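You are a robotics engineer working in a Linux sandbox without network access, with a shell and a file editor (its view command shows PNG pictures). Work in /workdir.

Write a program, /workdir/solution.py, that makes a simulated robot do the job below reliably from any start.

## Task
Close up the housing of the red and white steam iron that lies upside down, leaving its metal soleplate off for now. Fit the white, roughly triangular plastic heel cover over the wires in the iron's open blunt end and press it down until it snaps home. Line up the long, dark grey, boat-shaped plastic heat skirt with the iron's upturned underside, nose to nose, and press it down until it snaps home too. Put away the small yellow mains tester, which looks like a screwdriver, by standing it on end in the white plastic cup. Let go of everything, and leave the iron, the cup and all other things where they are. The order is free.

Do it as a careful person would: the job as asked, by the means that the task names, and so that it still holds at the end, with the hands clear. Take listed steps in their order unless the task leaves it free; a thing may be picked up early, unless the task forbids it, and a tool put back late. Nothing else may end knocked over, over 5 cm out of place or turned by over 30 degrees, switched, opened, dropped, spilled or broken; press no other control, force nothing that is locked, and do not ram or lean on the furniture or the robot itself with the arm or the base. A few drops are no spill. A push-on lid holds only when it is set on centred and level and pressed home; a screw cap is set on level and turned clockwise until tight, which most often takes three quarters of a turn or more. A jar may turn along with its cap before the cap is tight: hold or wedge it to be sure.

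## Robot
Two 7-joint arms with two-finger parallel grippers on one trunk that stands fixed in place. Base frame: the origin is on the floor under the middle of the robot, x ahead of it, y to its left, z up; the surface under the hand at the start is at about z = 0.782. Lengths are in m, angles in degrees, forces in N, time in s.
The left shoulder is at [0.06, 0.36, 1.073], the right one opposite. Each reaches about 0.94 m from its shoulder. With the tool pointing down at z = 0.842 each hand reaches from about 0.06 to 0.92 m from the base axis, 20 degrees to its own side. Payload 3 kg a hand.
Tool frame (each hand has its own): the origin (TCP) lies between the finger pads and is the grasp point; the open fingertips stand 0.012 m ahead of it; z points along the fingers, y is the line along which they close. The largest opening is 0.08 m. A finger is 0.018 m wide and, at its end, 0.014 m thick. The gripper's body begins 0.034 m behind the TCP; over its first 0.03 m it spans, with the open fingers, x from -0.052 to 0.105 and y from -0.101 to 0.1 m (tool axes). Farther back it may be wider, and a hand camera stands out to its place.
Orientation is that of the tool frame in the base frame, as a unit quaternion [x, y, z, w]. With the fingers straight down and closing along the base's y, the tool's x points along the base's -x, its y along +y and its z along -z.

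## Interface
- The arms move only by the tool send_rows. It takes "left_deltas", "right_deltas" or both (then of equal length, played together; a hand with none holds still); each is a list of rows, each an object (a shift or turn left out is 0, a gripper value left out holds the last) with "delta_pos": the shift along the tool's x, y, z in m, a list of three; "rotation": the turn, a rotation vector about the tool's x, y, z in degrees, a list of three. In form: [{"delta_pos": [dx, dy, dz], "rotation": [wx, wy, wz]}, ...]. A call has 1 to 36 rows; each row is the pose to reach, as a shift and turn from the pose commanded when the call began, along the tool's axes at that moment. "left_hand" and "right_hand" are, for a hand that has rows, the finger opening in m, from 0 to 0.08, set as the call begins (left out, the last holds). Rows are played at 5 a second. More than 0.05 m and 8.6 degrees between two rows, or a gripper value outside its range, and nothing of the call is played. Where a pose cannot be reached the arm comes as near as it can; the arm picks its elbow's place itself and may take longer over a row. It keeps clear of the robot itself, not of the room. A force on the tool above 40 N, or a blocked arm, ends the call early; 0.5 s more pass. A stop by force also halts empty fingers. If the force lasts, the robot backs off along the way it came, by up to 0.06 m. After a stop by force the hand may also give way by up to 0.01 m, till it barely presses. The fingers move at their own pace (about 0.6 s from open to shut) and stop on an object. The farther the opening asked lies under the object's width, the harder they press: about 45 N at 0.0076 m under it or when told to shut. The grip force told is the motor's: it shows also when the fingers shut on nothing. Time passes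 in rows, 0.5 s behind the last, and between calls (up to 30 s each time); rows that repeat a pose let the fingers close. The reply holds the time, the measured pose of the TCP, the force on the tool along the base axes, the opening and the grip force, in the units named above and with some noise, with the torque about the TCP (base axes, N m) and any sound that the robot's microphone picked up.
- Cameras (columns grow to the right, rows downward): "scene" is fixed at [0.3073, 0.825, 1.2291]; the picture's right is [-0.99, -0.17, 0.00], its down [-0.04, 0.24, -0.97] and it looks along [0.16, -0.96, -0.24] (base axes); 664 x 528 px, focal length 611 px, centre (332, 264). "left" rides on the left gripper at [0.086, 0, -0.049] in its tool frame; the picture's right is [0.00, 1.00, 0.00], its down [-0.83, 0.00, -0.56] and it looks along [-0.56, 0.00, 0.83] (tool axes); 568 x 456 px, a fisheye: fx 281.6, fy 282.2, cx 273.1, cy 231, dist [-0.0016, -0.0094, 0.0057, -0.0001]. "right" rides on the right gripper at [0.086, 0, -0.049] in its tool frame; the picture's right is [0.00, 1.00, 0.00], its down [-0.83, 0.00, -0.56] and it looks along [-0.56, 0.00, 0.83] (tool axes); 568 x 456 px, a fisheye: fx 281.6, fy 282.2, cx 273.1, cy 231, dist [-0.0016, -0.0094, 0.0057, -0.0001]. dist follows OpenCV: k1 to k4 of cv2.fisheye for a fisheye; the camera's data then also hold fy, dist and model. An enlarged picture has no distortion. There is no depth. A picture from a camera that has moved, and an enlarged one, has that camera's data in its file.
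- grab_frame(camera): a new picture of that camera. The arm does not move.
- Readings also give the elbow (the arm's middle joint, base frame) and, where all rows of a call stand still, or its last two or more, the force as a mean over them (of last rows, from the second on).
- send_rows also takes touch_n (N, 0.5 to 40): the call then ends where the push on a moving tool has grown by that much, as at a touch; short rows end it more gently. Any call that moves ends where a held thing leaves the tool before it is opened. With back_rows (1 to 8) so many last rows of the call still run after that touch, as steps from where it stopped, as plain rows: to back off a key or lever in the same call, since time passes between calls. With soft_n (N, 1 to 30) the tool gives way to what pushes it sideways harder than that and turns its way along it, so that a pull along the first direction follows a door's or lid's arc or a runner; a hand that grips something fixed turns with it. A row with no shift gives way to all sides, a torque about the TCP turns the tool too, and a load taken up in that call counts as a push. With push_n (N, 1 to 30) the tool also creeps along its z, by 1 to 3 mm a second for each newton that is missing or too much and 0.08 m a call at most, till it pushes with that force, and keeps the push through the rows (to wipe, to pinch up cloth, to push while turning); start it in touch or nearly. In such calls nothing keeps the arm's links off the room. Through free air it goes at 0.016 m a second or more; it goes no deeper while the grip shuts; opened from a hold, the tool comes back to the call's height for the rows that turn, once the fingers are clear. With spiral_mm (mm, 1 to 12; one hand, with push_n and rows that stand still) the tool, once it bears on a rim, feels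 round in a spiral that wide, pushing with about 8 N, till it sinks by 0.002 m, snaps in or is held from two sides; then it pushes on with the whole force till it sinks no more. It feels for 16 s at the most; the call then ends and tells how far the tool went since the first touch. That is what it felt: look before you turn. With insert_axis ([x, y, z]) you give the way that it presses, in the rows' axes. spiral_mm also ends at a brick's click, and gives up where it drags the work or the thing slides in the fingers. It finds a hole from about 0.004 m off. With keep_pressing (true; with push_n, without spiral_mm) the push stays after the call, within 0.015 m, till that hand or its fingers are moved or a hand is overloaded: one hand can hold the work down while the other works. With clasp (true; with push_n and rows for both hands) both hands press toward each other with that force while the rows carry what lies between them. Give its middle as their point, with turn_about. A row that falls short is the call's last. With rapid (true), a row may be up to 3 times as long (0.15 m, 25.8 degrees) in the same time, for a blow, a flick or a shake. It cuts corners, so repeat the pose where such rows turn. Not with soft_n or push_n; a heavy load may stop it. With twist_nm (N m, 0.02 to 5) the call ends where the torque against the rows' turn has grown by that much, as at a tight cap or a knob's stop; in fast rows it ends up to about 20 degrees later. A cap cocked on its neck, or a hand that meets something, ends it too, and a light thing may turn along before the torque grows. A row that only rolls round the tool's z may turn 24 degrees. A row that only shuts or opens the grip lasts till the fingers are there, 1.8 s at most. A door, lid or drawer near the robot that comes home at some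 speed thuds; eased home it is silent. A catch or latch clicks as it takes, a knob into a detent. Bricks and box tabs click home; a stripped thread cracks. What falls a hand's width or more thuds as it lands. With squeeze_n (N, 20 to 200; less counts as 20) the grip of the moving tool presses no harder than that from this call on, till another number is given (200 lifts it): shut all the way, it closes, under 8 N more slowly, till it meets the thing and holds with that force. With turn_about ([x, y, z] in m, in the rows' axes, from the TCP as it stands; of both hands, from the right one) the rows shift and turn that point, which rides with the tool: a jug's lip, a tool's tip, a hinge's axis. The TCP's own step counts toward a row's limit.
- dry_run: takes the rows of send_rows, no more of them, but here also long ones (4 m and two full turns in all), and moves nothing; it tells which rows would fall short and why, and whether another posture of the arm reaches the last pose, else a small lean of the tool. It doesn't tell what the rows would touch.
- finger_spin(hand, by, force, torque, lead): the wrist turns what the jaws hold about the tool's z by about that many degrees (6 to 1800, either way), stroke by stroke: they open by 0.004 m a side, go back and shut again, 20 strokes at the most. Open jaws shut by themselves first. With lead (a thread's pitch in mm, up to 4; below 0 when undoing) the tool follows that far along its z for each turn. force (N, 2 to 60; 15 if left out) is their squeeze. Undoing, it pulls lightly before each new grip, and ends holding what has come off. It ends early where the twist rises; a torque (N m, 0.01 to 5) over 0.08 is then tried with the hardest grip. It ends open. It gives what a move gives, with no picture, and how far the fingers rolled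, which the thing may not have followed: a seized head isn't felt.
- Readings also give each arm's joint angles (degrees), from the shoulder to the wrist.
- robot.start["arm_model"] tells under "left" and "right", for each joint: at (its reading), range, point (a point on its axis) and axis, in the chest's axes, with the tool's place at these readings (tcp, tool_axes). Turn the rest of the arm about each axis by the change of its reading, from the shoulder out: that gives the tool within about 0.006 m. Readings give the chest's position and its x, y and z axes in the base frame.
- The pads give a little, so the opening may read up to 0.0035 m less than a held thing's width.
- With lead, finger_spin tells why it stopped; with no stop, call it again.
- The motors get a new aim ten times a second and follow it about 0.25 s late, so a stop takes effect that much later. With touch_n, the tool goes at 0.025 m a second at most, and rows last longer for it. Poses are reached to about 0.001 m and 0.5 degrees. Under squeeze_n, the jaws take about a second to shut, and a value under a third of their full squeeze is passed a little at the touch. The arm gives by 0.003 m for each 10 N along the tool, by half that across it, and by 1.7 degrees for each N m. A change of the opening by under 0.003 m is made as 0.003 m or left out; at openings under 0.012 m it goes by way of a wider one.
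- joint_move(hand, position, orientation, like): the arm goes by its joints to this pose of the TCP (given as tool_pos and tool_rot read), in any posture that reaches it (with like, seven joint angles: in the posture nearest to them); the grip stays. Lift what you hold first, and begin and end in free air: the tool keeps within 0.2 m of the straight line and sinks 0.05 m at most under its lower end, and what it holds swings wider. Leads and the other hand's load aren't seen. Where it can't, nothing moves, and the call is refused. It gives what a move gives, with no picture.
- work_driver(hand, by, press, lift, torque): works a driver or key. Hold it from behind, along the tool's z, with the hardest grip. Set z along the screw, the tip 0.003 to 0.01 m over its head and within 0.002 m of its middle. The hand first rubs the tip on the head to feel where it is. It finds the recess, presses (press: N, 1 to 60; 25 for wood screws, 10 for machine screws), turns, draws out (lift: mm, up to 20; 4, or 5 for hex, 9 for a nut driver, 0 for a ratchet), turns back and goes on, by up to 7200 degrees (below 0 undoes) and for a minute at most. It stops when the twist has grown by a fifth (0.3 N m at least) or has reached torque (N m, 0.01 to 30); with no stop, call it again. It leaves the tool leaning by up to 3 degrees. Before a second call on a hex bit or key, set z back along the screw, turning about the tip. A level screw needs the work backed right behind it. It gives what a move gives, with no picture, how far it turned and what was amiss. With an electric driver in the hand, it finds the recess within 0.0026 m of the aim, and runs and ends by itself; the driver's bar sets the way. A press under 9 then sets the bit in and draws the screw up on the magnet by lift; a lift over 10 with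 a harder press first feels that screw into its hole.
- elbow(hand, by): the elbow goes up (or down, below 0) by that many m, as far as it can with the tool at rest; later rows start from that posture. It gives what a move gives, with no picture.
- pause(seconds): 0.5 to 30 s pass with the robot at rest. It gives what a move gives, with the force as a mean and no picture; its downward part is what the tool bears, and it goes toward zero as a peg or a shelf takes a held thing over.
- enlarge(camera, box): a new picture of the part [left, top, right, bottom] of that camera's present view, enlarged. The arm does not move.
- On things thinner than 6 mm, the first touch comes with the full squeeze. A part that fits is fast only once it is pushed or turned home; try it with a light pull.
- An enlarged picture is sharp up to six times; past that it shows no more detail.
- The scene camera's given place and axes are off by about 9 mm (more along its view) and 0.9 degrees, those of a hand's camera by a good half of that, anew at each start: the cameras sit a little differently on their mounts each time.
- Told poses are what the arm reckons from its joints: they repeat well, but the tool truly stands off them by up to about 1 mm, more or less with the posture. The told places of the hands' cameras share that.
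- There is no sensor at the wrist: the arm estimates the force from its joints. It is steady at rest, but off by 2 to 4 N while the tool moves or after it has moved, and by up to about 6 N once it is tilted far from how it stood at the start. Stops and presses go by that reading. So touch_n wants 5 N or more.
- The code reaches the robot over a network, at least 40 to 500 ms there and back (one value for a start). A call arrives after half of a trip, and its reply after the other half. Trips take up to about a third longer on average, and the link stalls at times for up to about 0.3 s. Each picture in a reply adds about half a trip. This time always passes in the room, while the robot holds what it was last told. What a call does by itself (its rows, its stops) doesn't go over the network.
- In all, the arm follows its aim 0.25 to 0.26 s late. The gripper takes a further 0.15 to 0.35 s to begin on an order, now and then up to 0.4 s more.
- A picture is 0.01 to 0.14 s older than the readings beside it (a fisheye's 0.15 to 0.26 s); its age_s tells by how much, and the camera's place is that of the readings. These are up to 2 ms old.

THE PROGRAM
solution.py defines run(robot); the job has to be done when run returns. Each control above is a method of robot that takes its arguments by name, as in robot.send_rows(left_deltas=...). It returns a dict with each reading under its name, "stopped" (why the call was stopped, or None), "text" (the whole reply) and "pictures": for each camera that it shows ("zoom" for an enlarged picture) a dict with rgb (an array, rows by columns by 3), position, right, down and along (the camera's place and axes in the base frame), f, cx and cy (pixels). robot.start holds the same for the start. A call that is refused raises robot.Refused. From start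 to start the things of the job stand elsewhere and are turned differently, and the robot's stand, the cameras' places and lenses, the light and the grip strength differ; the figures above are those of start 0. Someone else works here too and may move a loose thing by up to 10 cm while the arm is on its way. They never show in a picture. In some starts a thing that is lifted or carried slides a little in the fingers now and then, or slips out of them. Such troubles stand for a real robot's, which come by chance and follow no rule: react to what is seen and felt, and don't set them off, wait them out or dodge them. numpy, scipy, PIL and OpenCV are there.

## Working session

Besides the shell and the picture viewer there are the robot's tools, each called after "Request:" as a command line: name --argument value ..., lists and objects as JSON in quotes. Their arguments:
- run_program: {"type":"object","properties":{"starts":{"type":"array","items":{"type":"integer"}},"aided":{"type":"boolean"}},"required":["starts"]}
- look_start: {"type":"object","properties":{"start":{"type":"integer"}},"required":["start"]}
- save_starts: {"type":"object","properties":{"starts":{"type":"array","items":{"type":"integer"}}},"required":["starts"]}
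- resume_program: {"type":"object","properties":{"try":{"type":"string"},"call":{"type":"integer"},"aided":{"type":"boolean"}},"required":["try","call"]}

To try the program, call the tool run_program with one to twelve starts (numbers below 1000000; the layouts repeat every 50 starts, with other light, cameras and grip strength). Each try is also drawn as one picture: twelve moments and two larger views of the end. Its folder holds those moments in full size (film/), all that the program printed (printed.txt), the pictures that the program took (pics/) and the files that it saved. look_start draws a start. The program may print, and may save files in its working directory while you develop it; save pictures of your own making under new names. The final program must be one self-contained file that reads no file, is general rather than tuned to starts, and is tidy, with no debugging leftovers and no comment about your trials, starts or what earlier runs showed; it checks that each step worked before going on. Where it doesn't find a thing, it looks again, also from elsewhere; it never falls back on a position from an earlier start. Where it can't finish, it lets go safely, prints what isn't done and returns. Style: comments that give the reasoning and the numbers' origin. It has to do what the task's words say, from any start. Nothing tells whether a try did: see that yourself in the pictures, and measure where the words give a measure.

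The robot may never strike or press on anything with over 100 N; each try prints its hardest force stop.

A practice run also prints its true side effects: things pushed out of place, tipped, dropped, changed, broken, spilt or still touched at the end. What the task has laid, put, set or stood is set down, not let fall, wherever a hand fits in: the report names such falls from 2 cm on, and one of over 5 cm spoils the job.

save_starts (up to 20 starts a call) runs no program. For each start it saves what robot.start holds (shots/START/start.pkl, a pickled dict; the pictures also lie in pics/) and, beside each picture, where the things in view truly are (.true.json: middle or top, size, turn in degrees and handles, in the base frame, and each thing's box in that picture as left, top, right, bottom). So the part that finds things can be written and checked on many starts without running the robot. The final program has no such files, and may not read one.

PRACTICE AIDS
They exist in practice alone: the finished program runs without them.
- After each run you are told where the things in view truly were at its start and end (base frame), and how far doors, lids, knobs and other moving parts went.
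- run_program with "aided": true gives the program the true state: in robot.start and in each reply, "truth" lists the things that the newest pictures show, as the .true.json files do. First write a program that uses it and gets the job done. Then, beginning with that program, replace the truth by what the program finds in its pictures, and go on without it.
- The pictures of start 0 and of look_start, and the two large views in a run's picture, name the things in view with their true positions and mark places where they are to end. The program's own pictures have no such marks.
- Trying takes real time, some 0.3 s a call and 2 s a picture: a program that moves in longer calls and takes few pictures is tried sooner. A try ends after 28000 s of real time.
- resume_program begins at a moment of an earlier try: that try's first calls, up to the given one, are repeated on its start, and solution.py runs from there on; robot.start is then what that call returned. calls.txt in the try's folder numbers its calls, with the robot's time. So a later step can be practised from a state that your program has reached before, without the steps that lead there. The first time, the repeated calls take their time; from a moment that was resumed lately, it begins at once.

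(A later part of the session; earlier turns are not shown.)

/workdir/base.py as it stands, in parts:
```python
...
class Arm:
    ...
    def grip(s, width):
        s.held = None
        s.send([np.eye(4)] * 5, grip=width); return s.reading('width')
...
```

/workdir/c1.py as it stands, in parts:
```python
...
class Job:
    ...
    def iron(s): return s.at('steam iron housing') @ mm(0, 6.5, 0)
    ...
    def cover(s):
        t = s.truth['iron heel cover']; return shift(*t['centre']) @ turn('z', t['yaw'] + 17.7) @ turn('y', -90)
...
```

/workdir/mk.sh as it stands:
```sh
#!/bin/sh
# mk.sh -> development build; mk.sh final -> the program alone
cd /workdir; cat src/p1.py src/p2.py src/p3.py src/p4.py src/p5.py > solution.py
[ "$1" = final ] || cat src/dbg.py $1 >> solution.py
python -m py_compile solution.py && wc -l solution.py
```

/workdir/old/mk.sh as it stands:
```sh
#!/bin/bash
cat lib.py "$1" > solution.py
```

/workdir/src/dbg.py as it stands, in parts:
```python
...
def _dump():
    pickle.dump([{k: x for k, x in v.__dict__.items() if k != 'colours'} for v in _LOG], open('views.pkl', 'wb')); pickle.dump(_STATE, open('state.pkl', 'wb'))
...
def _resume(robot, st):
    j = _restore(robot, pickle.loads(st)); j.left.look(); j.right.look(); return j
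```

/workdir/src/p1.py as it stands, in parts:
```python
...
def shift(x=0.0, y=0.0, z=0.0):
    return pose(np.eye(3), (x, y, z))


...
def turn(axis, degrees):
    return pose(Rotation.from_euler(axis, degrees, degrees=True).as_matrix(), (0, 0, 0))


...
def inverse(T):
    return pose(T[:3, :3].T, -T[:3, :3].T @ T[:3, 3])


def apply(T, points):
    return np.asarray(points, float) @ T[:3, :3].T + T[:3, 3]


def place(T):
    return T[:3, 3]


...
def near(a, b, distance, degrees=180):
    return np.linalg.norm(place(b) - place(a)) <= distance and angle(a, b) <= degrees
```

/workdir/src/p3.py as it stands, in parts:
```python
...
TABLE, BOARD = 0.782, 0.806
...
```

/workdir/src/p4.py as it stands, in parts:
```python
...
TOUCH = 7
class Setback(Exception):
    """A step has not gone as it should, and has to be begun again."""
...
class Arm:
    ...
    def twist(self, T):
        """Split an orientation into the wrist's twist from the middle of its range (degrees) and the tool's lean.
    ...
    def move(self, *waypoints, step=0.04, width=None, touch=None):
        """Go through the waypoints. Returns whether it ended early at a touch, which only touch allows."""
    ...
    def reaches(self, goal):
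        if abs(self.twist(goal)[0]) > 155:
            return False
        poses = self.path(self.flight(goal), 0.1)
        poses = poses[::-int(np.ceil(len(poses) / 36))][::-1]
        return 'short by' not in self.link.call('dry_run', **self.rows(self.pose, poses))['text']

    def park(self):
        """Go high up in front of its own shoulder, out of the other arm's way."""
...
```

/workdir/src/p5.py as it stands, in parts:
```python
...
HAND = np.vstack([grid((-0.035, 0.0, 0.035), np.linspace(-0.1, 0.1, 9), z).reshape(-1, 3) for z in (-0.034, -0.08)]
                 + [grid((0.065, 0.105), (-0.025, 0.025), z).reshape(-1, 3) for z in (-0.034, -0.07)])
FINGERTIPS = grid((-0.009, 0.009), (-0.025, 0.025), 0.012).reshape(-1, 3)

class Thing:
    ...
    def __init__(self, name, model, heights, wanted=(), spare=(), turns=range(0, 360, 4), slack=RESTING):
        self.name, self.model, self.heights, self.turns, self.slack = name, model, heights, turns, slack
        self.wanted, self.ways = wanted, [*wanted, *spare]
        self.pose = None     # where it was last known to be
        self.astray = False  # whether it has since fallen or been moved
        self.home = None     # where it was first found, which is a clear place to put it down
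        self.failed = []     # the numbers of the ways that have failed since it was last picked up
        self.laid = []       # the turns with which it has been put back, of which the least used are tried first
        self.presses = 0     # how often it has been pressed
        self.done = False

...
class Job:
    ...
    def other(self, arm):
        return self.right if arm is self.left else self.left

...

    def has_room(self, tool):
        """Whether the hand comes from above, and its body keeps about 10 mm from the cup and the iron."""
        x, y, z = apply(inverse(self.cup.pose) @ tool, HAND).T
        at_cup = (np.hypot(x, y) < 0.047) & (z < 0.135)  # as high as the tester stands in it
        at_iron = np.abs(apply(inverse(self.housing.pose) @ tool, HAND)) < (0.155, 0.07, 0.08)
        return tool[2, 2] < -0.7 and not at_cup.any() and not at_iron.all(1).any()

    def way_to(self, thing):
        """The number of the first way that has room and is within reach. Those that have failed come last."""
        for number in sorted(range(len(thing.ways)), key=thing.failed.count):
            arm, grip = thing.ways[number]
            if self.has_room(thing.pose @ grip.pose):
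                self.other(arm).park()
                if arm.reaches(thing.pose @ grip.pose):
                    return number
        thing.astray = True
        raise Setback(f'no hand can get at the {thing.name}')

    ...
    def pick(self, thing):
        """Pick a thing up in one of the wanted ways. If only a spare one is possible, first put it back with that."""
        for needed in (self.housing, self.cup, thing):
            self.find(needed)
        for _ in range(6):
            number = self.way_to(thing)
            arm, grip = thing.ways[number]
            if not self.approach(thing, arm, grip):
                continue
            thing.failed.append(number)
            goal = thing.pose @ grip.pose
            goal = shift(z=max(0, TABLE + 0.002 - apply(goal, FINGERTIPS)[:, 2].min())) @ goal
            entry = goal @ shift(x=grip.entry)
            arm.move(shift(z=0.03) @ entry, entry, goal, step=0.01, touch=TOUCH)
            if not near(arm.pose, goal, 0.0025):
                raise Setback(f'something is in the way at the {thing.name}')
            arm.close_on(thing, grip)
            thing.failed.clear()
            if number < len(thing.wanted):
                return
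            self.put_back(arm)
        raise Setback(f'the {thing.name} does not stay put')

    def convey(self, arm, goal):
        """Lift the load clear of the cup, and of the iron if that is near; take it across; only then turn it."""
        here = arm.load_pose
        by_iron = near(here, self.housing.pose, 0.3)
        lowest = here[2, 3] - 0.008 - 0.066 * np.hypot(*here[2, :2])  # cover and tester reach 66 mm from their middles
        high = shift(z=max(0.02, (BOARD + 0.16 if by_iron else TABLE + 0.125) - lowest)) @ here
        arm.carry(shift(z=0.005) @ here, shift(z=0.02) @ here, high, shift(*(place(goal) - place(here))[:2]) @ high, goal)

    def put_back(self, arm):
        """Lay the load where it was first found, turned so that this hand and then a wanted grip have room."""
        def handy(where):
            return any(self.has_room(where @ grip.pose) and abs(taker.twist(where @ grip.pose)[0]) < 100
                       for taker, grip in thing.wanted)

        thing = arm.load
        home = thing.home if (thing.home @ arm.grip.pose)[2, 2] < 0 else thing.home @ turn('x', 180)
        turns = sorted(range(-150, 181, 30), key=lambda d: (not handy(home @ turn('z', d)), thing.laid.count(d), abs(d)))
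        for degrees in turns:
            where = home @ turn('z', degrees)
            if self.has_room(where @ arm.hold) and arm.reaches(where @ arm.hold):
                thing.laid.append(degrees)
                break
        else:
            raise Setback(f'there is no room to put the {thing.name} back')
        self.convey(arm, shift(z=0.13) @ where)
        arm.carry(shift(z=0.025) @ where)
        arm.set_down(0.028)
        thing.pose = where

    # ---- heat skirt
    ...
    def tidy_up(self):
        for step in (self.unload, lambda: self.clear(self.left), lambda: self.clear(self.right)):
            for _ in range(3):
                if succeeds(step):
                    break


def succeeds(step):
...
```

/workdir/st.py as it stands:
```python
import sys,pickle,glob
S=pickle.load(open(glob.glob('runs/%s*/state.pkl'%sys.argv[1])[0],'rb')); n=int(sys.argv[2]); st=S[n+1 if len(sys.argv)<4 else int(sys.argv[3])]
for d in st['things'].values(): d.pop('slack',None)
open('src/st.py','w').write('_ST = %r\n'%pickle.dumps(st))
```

View /tmp/plan.png

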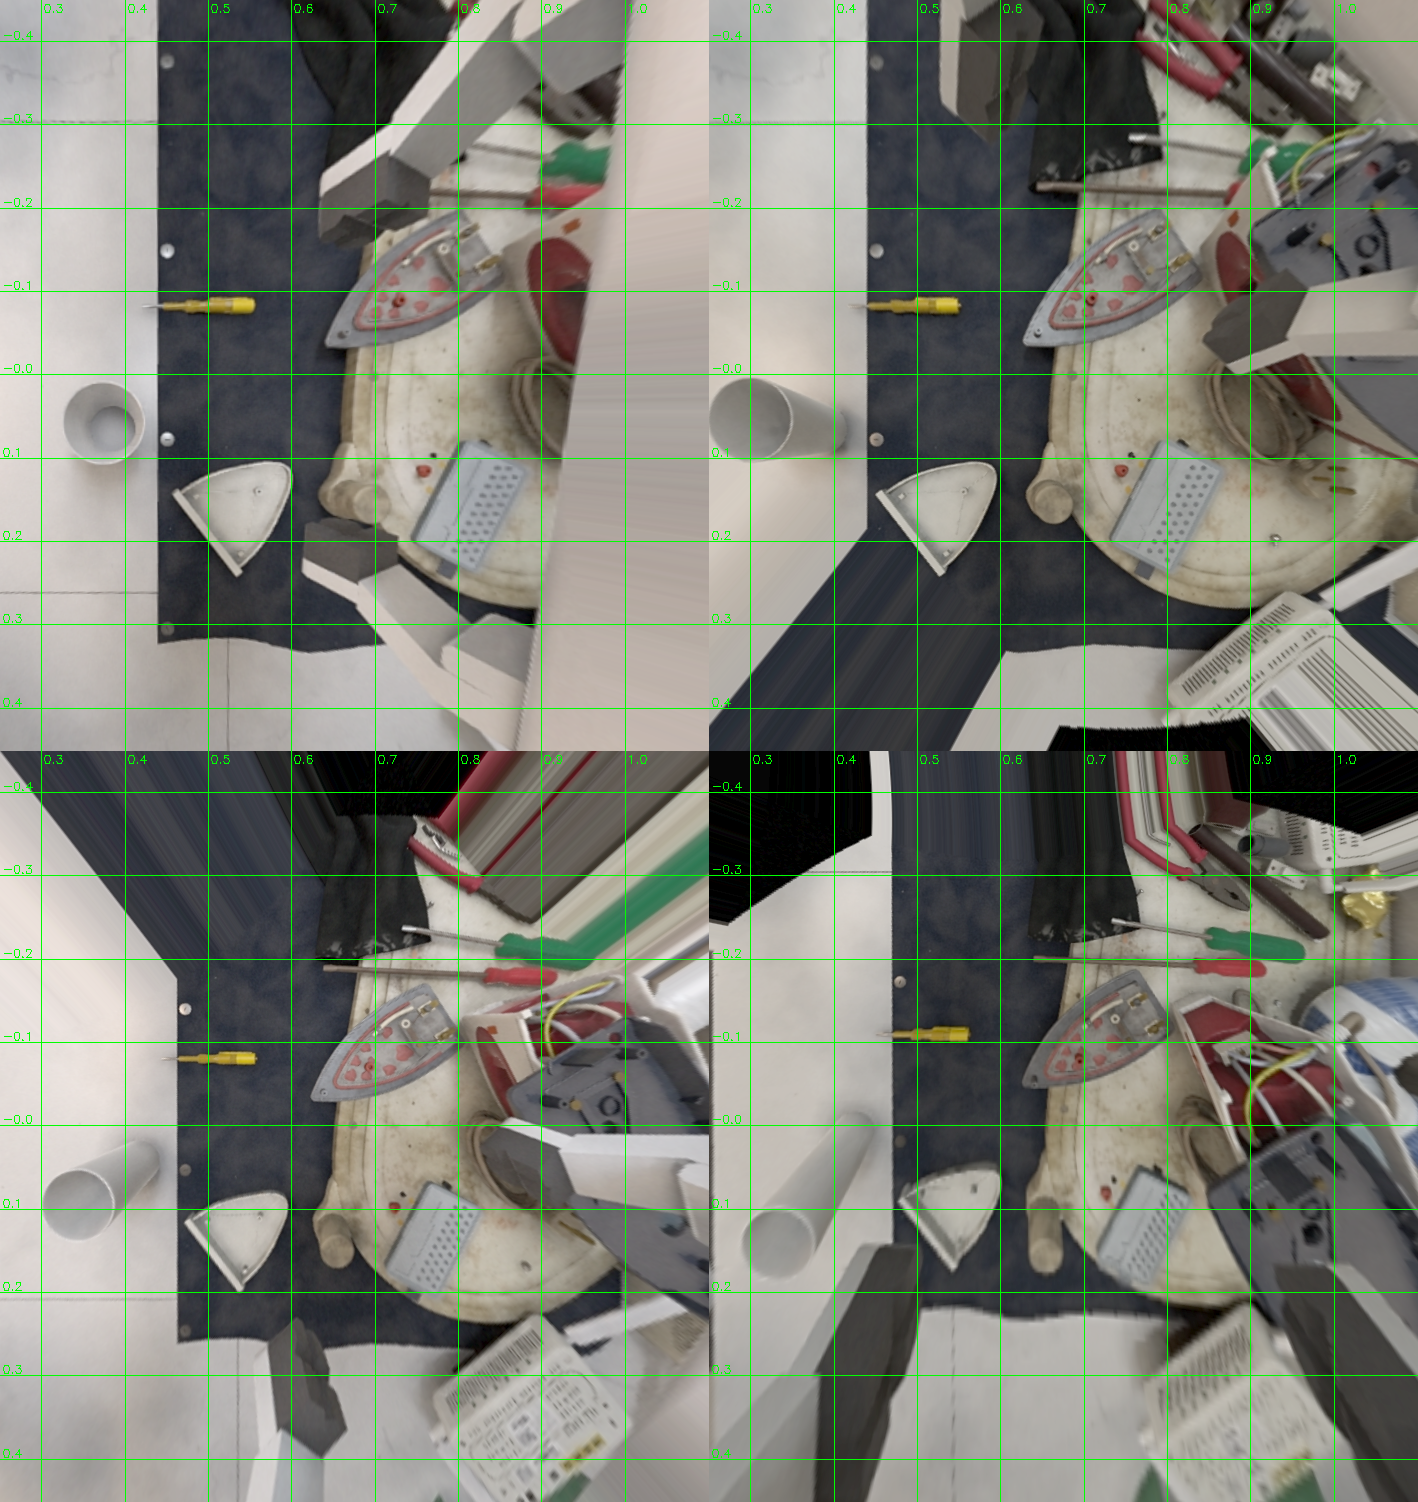

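```bash
cd /workdir && python - <<'E'
s=open('src/p5.py').read()
old=s[s.index('    def has_room'):s.index('    def way_to')]
new='''    def has_room(self, tool):
        """Whether the hand comes from above, and its body keeps about 10 mm from the cup, the peg and the iron."""
        body = apply(tool, HAND)
        for foot, radius, height in ((place(self.cup.pose), 0.047, 0.135),  # as high as the tester stands in it
                                     (place(self.housing.home) + PEG, 0.035, 0.06)):
            if np.any((np.hypot(*(body - foot)[:, :2].T) < radius) & (body[:, 2] < TABLE + height)):
                return False
        at_iron = np.abs(apply(inverse(self.housing.pose), body)) < (0.155, 0.07, 0.08)
        return tool[2, 2] < -0.7 and not at_iron.all(1).any()

'''
s=s.replace(old,new)
s=s.replace('''FINGERTIPS = grid''','''# The way from the iron to the peg on its board's front edge, which is 54 mm high and so can meet a low hand's body.
PEG = np.array([-0.245, 0.154, 0])
FINGERTIPS = grid''')
s=s.replace("abs(taker.twist(where @ grip.pose)[0]) < 100","abs(taker.twist(where @ grip.pose)[0]) < 75")
s=s.replace("arm.move(shift(z=0.03) @ entry, entry, goal, step=0.01, touch=TOUCH)","arm.move(shift(z=0.03) @ entry, entry, goal, step=0.003, touch=TOUCH)")
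open('src/p5.py','w').write(s)
E
cat > src/x4.py <<'E'
def run(robot):
  try:
    j = _resume(robot, _ST); j.cover.astray = True; j.left.load = None; j.left.park()
    for _ in range(3):
        succeeds(j.fit_cover); j.tidy_up()
        if j.cover.done: break
  finally: _dump()
E
./mk.sh "src/st.py src/x4.py"
```

```text
1305 solution.py
```

Request:
resume_program --try "033_start1" --call 80 --aided true

```text
start 1: the program ran to its end; ended at 644 s after 245 calls; force stops 0; side effects: none; picture: runs/035_start1/film.png
truly, at the start (base frame, m): steam iron housing middle [0.901, -0.016, 0.867], turned 66.0 degrees; yellow mains tester middle [0.486, -0.08, 0.788], turned -90.0 degrees; plastic cup middle [0.385, 0.064, 0.83], turned 39.0 degrees; iron soleplate middle [0.713, -0.085, 0.815], turned 147.0 degrees; black rag middle [0.676, -0.375, 0.799], its own corners [[0.662, -0.21, 0.785], [0.586, -0.525, 0.785], [0.706, -0.524, 0.785], [0.779, -0.232, 0.809]], 56% lying open; large fibre router front antenna middle [0.814, 0.421, 0.838], turned to 4.4 degrees (shut 4.0, open 95.0); iron heel cover middle [0.541, 0.149, 0.789], turned -56.0 degrees; bit case lid middle [0.779, 0.15, 0.819], turned to -0.0 degrees (shut 0.0, open 165.0); red steam seal middle [0.733, 0.112, 0.809], turned -90.0 degrees; screwdriver bit case middle [0.776, 0.158, 0.81], turned -63.0 degrees; large fibre router middle [0.885, 0.346, 0.831], turned -40.0 degrees; steel spring clip middle [0.793, -0.36, 0.808], turned -148.0 degrees; pliers handle middle [0.822, -0.315, 0.812], turned to 0.0 degrees (shut 0.0, open 32.0); iron heat skirt middle [0.882, 0.016, 0.941], turned 57.0 degrees; long red screwdriver middle [0.783, -0.189, 0.816], turned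 -87.0 degrees
truly, at the end (base frame, m): steam iron housing middle [0.901, -0.016, 0.867], turned 66.0 degrees; yellow mains tester middle [0.486, -0.08, 0.788], turned -90.0 degrees; plastic cup middle [0.385, 0.064, 0.83], turned 39.0 degrees; black rag middle [0.676, -0.375, 0.799], its own corners [[0.662, -0.21, 0.785], [0.586, -0.525, 0.785], [0.706, -0.524, 0.785], [0.779, -0.232, 0.809]], 56% lying open; fan motor shaft middle [0.789, -0.594, 0.913], turned to -0.0 degrees (shut 0.0, open 360.0); large fibre router front antenna middle [0.814, 0.421, 0.838], turned to 4.4 degrees (shut 4.0, open 95.0); white fan capacitor middle [0.809, -0.405, 0.818], turned -36.0 degrees; steel spring clip middle [0.793, -0.36, 0.808], turned -148.0 degrees; small screw middle [0.776, -0.277, 0.809], turned -140.0 degrees; iron heel cover middle [0.541, 0.147, 0.788], turned 81.0 degrees; ceiling fan motor middle [0.789, -0.594, 0.823], turned -90.0 degrees; pliers handle middle [0.822, -0.315, 0.812], turned to 0.0 degrees (shut 0.0, open 32.0)
truly, parts that move: large fibre router front antenna turns from 4 (shut) to 95 (open) degrees: 4.4 at the start, 4.4 to 4.4 on the way, 4.4 at the end; bit case lid turns from 0 (shut) to 165 (open) degrees: -0 at the start, -0 to -0 on the way, -0 at the end; pliers handle turns from 0 (shut) to 32 (open) degrees: 0 at the start, 0 to 0 on the way, 0 at the end; fan motor shaft turns from 0 (shut) to 360 (open) degrees: -0 at the start, -0 to -0 on the way, -0 at the end; brass terminal screw turns from 0 (shut) to 1080 (open) degrees: 360 at the start, 360 to 360 on the way, 360 at the end; large fibre router power button slides from 0 (shut) to 2 (open) mm: -0 at the start, -0 to -0 on the way, -0 at the end
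Setback: the heel cover does not stay put.
Setback: the heel cover does not stay put.
Setback: the heel cover does not stay put.
```

```bash
cd /workdir && cat runs/035_start1/trace.txt | cut -c1-200
```

```text
  5 165.5 spot heel cover True [541.8 149.  789.6 -68.7  -1. ] [0.97, 0.01, 0.99]
  8 170.2 track heel cover [541.9 149.  788.7 -68.6  -1. ] [0.81, 0.01, 0.81]
 10 172.6 track heel cover [541.9 148.9 789.5 -68.7  -1. ] [0.71, 0.08, 0.7]
 12 180.1 close_on left heel cover 0.0081 [7]
 16 187.2 touch stopped in row 7 (left hand):  [0.4598, 0.178, 0.7991] [-0.9, 0.1, 2.1] 8
 21 194.9 track heel cover [541.9 148.9 789.  -68.8  -1. ] [0.75, 0.8, 0.01, 0.8]
 23 197.4 track heel cover [542.7 148.9 788.5 -68.9  -1. ] [0.7, 0.14, 0.7]
 25 204.8 close_on left heel cover 0.0081 [7]
 29 212.7 touch stopped in row 7 (left hand):  [0.4862, 0.2149, 0.7985] [-0.9, 0.7, 2.4] 8
 34 220.3 track heel cover [542.6 149.2 788.6 -98.5  -1. ] [0.75, 0.8, 0.01, 0.8]
 36 222.8 track heel cover [542.2 149.2 789.5 -98.4  -1. ] [0.69, 0.69, 0.02, 0.68]
 38 230.5 close_on left heel cover 0.0081 [7]
 42 238.2 touch stopped in row 7 (left hand):  [0.5271, 0.2328, 0.7983] [-2.3, 0.9, 0.8] 8
 47 245.8 track heel cover [ 541.5  148.6  788.7 -128.9   -1. ] [0.73, 0.78, 0.01, 0.78]
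 49 248.1 track heel cover [ 541.5  148.2  789.5 -129.1   -1. ] [0.73, 0.11, 0.73]
 51 255.4 close_on left heel cover 0.0081 [7]
 55 263.1 touch stopped in row 7 (left hand):  [0.5705, 0.2295, 0.8004] [-0.9, -0.2, 2.5] 8
 60 270.8 track heel cover [ 540.4  149.1  788.7 -159.4   -1. ] [0.73, 0.83, 0.02, 0.84]
 62 273.2 track heel cover [ 540.4  149.   789.1 -159.3   -1. ] [0.76, 0.09, 0.76]
 64 280.7 close_on left heel cover 0.0081 [7]
 68 290.1 touch stopped in row 7 (left hand):  [0.4588, 0.1777, 0.7989] [0.4, -0.3, 2.0] 8
 73 297.6 track heel cover [540.5 147.7 788.7 -69.1  -1. ] [0.79, 0.79, 0.01, 0.8]
 75 300.0 track heel cover [540.  147.8 789.1 -69.2  -1. ] [0.71, 0.02, 0.71]
 77 307.6 close_on left heel cover 0.0081 [7]
 81 315.3 touch stopped in row 7 (left hand):  [0.4861, 0.2149, 0.7983] [0.3, 0.8, 1.3] 8
 83 319.2 SETBACK the heel cover does not stay put
 88 328.5 track heel cover [541.4 148.3 788.7 -99.7  -1. ] [0.75, 0.79, 0.01, 0.8]
 90 330.9 track heel cover [541.3 148.  789.2 -99.7  -1. ] [0.72, 0.11, 0.72]
 92 338.4 close_on left heel cover 0.0081 [7]
 96 346.1 touch stopped in row 7 (left hand):  [0.5262, 0.2331, 0.7986] [-1.7, -0.3, -0.1] 8
101 353.8 track heel cover [ 542.1  148.8  789.  -128.4   -1. ] [0.75, 0.77, 0.01, 0.78]
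103 356.2 track heel cover [ 542.   148.8  789.6 -128.4   -1. ] [0.72, 0.04, 0.72]
105 363.7 close_on left heel cover 0.0081 [7]
109 371.4 touch stopped in row 7 (left hand):  [0.5702, 0.2282, 0.7995] [-1.0, 0.9, 2.6] 8
114 378.9 track heel cover [ 540.4  148.2  788.6 -159.1   -1. ] [0.74, 0.8, 0.02, 0.81]
116 381.3 track heel cover [ 540.2  147.9  789.2 -159.1   -1. ] [0.76, 0.03, 0.76]
118 388.8 close_on left heel cover 0.0081 [7]
122 398.1 touch stopped in row 7 (left hand):  [0.4593, 0.1793, 0.7992] [-1.2, 1.0, 1.0] 8
127 405.3 track heel cover [540.8 149.3 788.6 -68.9  -1. ] [0.77, 0.8, 0.01, 0.8]
129 407.7 track heel cover [540.9 149.2 789.5 -69.1  -1. ] [0.72, 0.09, 0.72]
131 415.6 close_on left heel cover 0.0081 [7]
135 423.6 touch stopped in row 7 (left hand):  [0.4853, 0.2149, 0.7989] [-1.7, 1.0, 1.9] 8
140 431.2 track heel cover [541.2 149.  788.8 -99.   -1. ] [0.74, 0.79, 0.01, 0.79]
142 433.6 track heel cover [540.8 148.8 789.6 -98.9  -1. ] [0.72, 0.03, 0.72]
144 441.1 close_on left heel cover 0.0081 [7]
148 449.0 touch stopped in row 7 (left hand):  [0.527, 0.2341, 0.7992] [-2.3, 1.2, 2.9] 8
153 456.4 track heel cover [ 542.6  149.4  788.8 -128.8   -1. ] [0.74, 0.78, 0.01, 0.79]
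155 458.9 track heel cover [ 542.4  149.4  789.4 -128.9   -1. ] [0.73, 0.07, 0.73]
157 466.4 close_on left heel cover 0.0081 [7]
161 474.1 touch stopped in row 7 (left hand):  [0.5696, 0.2292, 0.7992] [0.3, 0.1, 2.2] 8
163 478.1 SETBACK the heel cover does not stay put
168 487.0 track heel cover [ 540.3  148.4  788.9 -158.7   -1. ] [0.75, 0.81, 0.02, 0.81]
170 489.4 track heel cover [ 540.4  148.6  789.7 -158.7   -1. ] [0.75, 0.12, 0.74]
172 496.9 close_on left heel cover 0.0081 [7]
176 506.0 touch stopped in row 7 (left hand):  [0.4597, 0.1785, 0.7995] [-2.7, 0.1, 2.7] 8
181 513.3 track heel cover [541.9 149.7 789.  -68.5  -1. ] [0.76, 0.8, 0.01, 0.81]
183 515.7 track heel cover [541.6 150.1 789.3 -68.5  -1. ] [0.71, 0.02, 0.71]
185 523.5 close_on left heel cover 0.0081 [7]
189 531.3 touch stopped in row 7 (left hand):  [0.4854, 0.2149, 0.7992] [-2.1, 0.6, 3.1] 8
194 539.0 track heel cover [541.1 149.  788.6 -99.   -1. ] [0.75, 0.79, 0.01, 0.8]
196 541.4 track heel cover [541.3 148.7 789.6 -99.   -1. ] [0.74, 0.07, 0.73]
198 549.0 close_on left heel cover 0.0081 [7]
202 556.8 touch stopped in row 7 (left hand):  [0.5269, 0.2322, 0.7994] [-1.8, 0.8, 1.7] 8
207 564.6 track heel cover [ 541.4  147.8  788.8 -129.2   -1. ] [0.74, 0.79, 0.01, 0.8]
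209 567.0 track heel cover [ 541.3  147.3  789.2 -129.3   -1. ] [0.72, 0.03, 0.72]
211 574.8 close_on left heel cover 0.0081 [7]
215 582.6 touch stopped in row 7 (left hand):  [0.5718, 0.2296, 0.799] [-1.0, 1.0, 1.8] 8
220 590.5 track heel cover [ 541.4  149.8  788.8 -159.2   -1. ] [0.75, 0.83, 0.02, 0.83]
222 592.9 track heel cover [ 541.5  149.6  789.2 -159.3   -1. ] [0.76, 0.09, 0.76]
224 600.6 close_on left heel cover 0.0081 [7]
228 609.8 touch stopped in row 7 (left hand):  [0.4593, 0.1785, 0.7991] [-1.5, -0.6, 1.1] 8
233 617.5 track heel cover [540.6 149.7 788.9 -68.4  -1. ] [0.79, 0.78, 0.01, 0.78]
235 619.8 track heel cover [541.8 150.  788.5 -68.6  -1. ] [0.71, 0.02, 0.71]
237 627.1 close_on left heel cover 0.0081 [7]
241 634.9 touch stopped in row 7 (left hand):  [0.4855, 0.2145, 0.7985] [-0.3, 1.0, 2.0] 8
243 638.8 SETBACK the heel cover does not stay put
```

```bash
cd /workdir && python - <<'E'
s=open('src/p5.py').read()
old=s[s.index('    def put_back'):s.index('        self.convey(arm, shift(z=0.13) @ where)')]
new='''    def put_back(self, arm):
        """Lay the load on the bare strip of mat where it was first found, so that a wanted grip can follow."""
        def rank(choice):
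            handy = any(self.has_room(choices[choice] @ grip.pose) and abs(taker.twist(choices[choice] @ grip.pose)[0]) < 75
                        for taker, grip in thing.wanted)
            return not handy, thing.laid.count(choice), *np.abs(choice)

        thing = arm.load
        home = thing.home if (thing.home @ arm.grip.pose)[2, 2] < 0 else thing.home @ turn('x', 180)
        choices = {(along, degrees): shift(y=along) @ home @ turn('z', degrees)
                   for along in (0, 0.14, -0.14) for degrees in range(-150, 181, 30)}
        others = [other.pose for other in (self.cup, self.cover, self.tester) if other is not thing and other.pose is not None]
        for choice in sorted(choices, key=rank):
            where = choices[choice]
            crowded = choice[0] and any(near(where, other, 0.14) for other in others)
            if not crowded and self.has_room(where @ arm.hold) and arm.reaches(where @ arm.hold):
                thing.laid.append(choice)
                break
        else:
            raise Setback(f'there is no room to put the {thing.name} back')
'''
s=s.replace(old,new)
s=s.replace("# the turns with which it has been put back, of which the least used are tried first","# the ways in which it has been put back, of which the least used are tried first")
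s=s.replace("raise Setback(f'the {thing.name} does not stay put')","raise Setback(f'the {thing.name} could not be picked up in a way that serves')")
open('src/p5.py','w').write(s)
E
./mk.sh "src/st.py src/x4.py"
```

```text
1309 solution.py
```

Request:
resume_program --try "033_start1" --call 80 --aided true

```text
start 1: the program ran to its end; ended at 282 s after 59 calls; force stops 0; side effects: none; picture: runs/036_start1/film.png
truly, at the start (base frame, m): steam iron housing middle [0.901, -0.016, 0.867], turned 66.0 degrees; yellow mains tester middle [0.486, -0.08, 0.788], turned -90.0 degrees; plastic cup middle [0.385, 0.064, 0.83], turned 39.0 degrees; iron soleplate middle [0.713, -0.085, 0.815], turned 147.0 degrees; black rag middle [0.676, -0.375, 0.799], its own corners [[0.662, -0.21, 0.785], [0.586, -0.525, 0.785], [0.706, -0.524, 0.785], [0.779, -0.232, 0.809]], 56% lying open; large fibre router front antenna middle [0.814, 0.421, 0.838], turned to 4.4 degrees (shut 4.0, open 95.0); iron heel cover middle [0.541, 0.149, 0.789], turned -56.0 degrees; bit case lid middle [0.779, 0.15, 0.819], turned to -0.0 degrees (shut 0.0, open 165.0); red steam seal middle [0.733, 0.112, 0.809], turned -90.0 degrees; screwdriver bit case middle [0.776, 0.158, 0.81], turned -63.0 degrees; large fibre router middle [0.885, 0.346, 0.831], turned -40.0 degrees; steel spring clip middle [0.793, -0.36, 0.808], turned -148.0 degrees; pliers handle middle [0.822, -0.315, 0.812], turned to 0.0 degrees (shut 0.0, open 32.0); iron heat skirt middle [0.882, 0.016, 0.941], turned 57.0 degrees; long red screwdriver middle [0.783, -0.189, 0.816], turned -87.0 degrees
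truly, at the end (base frame, m): steam iron housing middle [0.902, -0.015, 0.867], turned 66.0 degrees; yellow mains tester middle [0.486, -0.08, 0.788], turned -90.0 degrees; plastic cup middle [0.385, 0.064, 0.83], turned 39.0 degrees; black rag middle [0.676, -0.375, 0.799], its own corners [[0.662, -0.21, 0.785], [0.586, -0.525, 0.785], [0.706, -0.524, 0.785], [0.779, -0.232, 0.809]], 56% lying open; fan motor shaft middle [0.789, -0.594, 0.913], turned to -0.0 degrees (shut 0.0, open 360.0); large fibre router front antenna middle [0.814, 0.421, 0.838], turned to 4.4 degrees (shut 4.0, open 95.0); white fan capacitor middle [0.809, -0.405, 0.818], turned -36.0 degrees; steel spring clip middle [0.793, -0.36, 0.808], turned -148.0 degrees; ceiling fan motor middle [0.789, -0.594, 0.823], turned -90.0 degrees; pliers handle middle [0.822, -0.315, 0.812], turned to 0.0 degrees (shut 0.0, open 32.0); small screw middle [0.838, -0.414, 0.809], turned -170.0 degrees; fan canopy middle [0.877, -0.401, 0.841], turned -162.0 degrees
truly, parts that move: large fibre router front antenna turns from 4 (shut) to 95 (open) degrees: 4.4 at the start, 4.4 to 4.4 on the way, 4.4 at the end; bit case lid turns from 0 (shut) to 165 (open) degrees: -0 at the start, -0 to -0 on the way, -0 at the end; pliers handle turns from 0 (shut) to 32 (open) degrees: 0 at the start, 0 to 0 on the way, 0 at the end; fan motor shaft turns from 0 (shut) to 360 (open) degrees: -0 at the start, -0 to -0 on the way, -0 at the end; brass terminal screw turns from 0 (shut) to 1080 (open) degrees: 360 at the start, 360 to 360 on the way, 360 at the end; steel terminal screw turns from 0 (shut) to 1080 (open) degrees: 0 at the start, 0 to 0 on the way, 0 at the end; large fibre router back antenna turns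 from 18 (shut) to 95 (open) degrees: 17.7 at the start, 17.7 to 17.7 on the way, 17.7 at the end; skirt's neutral contact slides from 0 (shut) to 2 (open) mm: -0 at the start, -0 to -0 on the way, -0 at the end
```

```bash
cd /workdir && cat runs/036_start1/trace.txt | cut -c1-200 | head -50
```

```text
  5 165.5 spot heel cover True [541.6 149.  789.6 -68.7  -1. ] [0.97, 0.01, 0.99]
  8 170.2 track heel cover [541.9 149.2 788.4 -68.9  -1. ] [0.78, 0.01, 0.78]
 10 172.7 track heel cover [542.1 149.2 789.1 -68.7  -1. ] [0.7, 0.7, 0.05, 0.7]
 12 180.3 close_on left heel cover 0.0081 [7]
 16 188.6 touch stopped in row 7 (left hand):  [0.4559, 0.2745, 0.7992] [-0.2, -0.3, 2.0] 8
 21 200.5 track heel cover [543.7 290.5 788.5 -39.4  -1. ] [0.73, 0.5, 0.76, 0.03, 0.76]
 23 203.0 track heel cover [544.  289.9 789.5 -39.3  -1. ] [0.68, 0.69, 0.1, 0.69]
 25 210.6 close_on left heel cover 0.0081 [6]
 29 222.1 see_in_hand left heel cover [-0.1  1.3  2.3 -0.9  0.5 -0.3] [0.69, 0.57]
 31 229.1 close_on right heel cover 0.0144 [1]
 35 233.6 see_in_hand right heel cover [-0.2  0.2 -0.4  0.  -0.1 -0. ] [0.65]
 38 244.4 track iron [894.7 -13.9 865.7  65.5   1. ] [0.81]
 41 248.0 track iron [896.  -13.5 867.8  65.5   1. ] [0.72]
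 41 248.0 hold [ 2.1  0.2 -0.4  0.  -0.1 -0. ] [0.64]
 52 265.7 ! ['heard: snap']
 53 267.2 press_home True [1.4, -0.4, 0.4]
```

```bash
cd /workdir && ./mk.sh
```

```text
1301 solution.py
```

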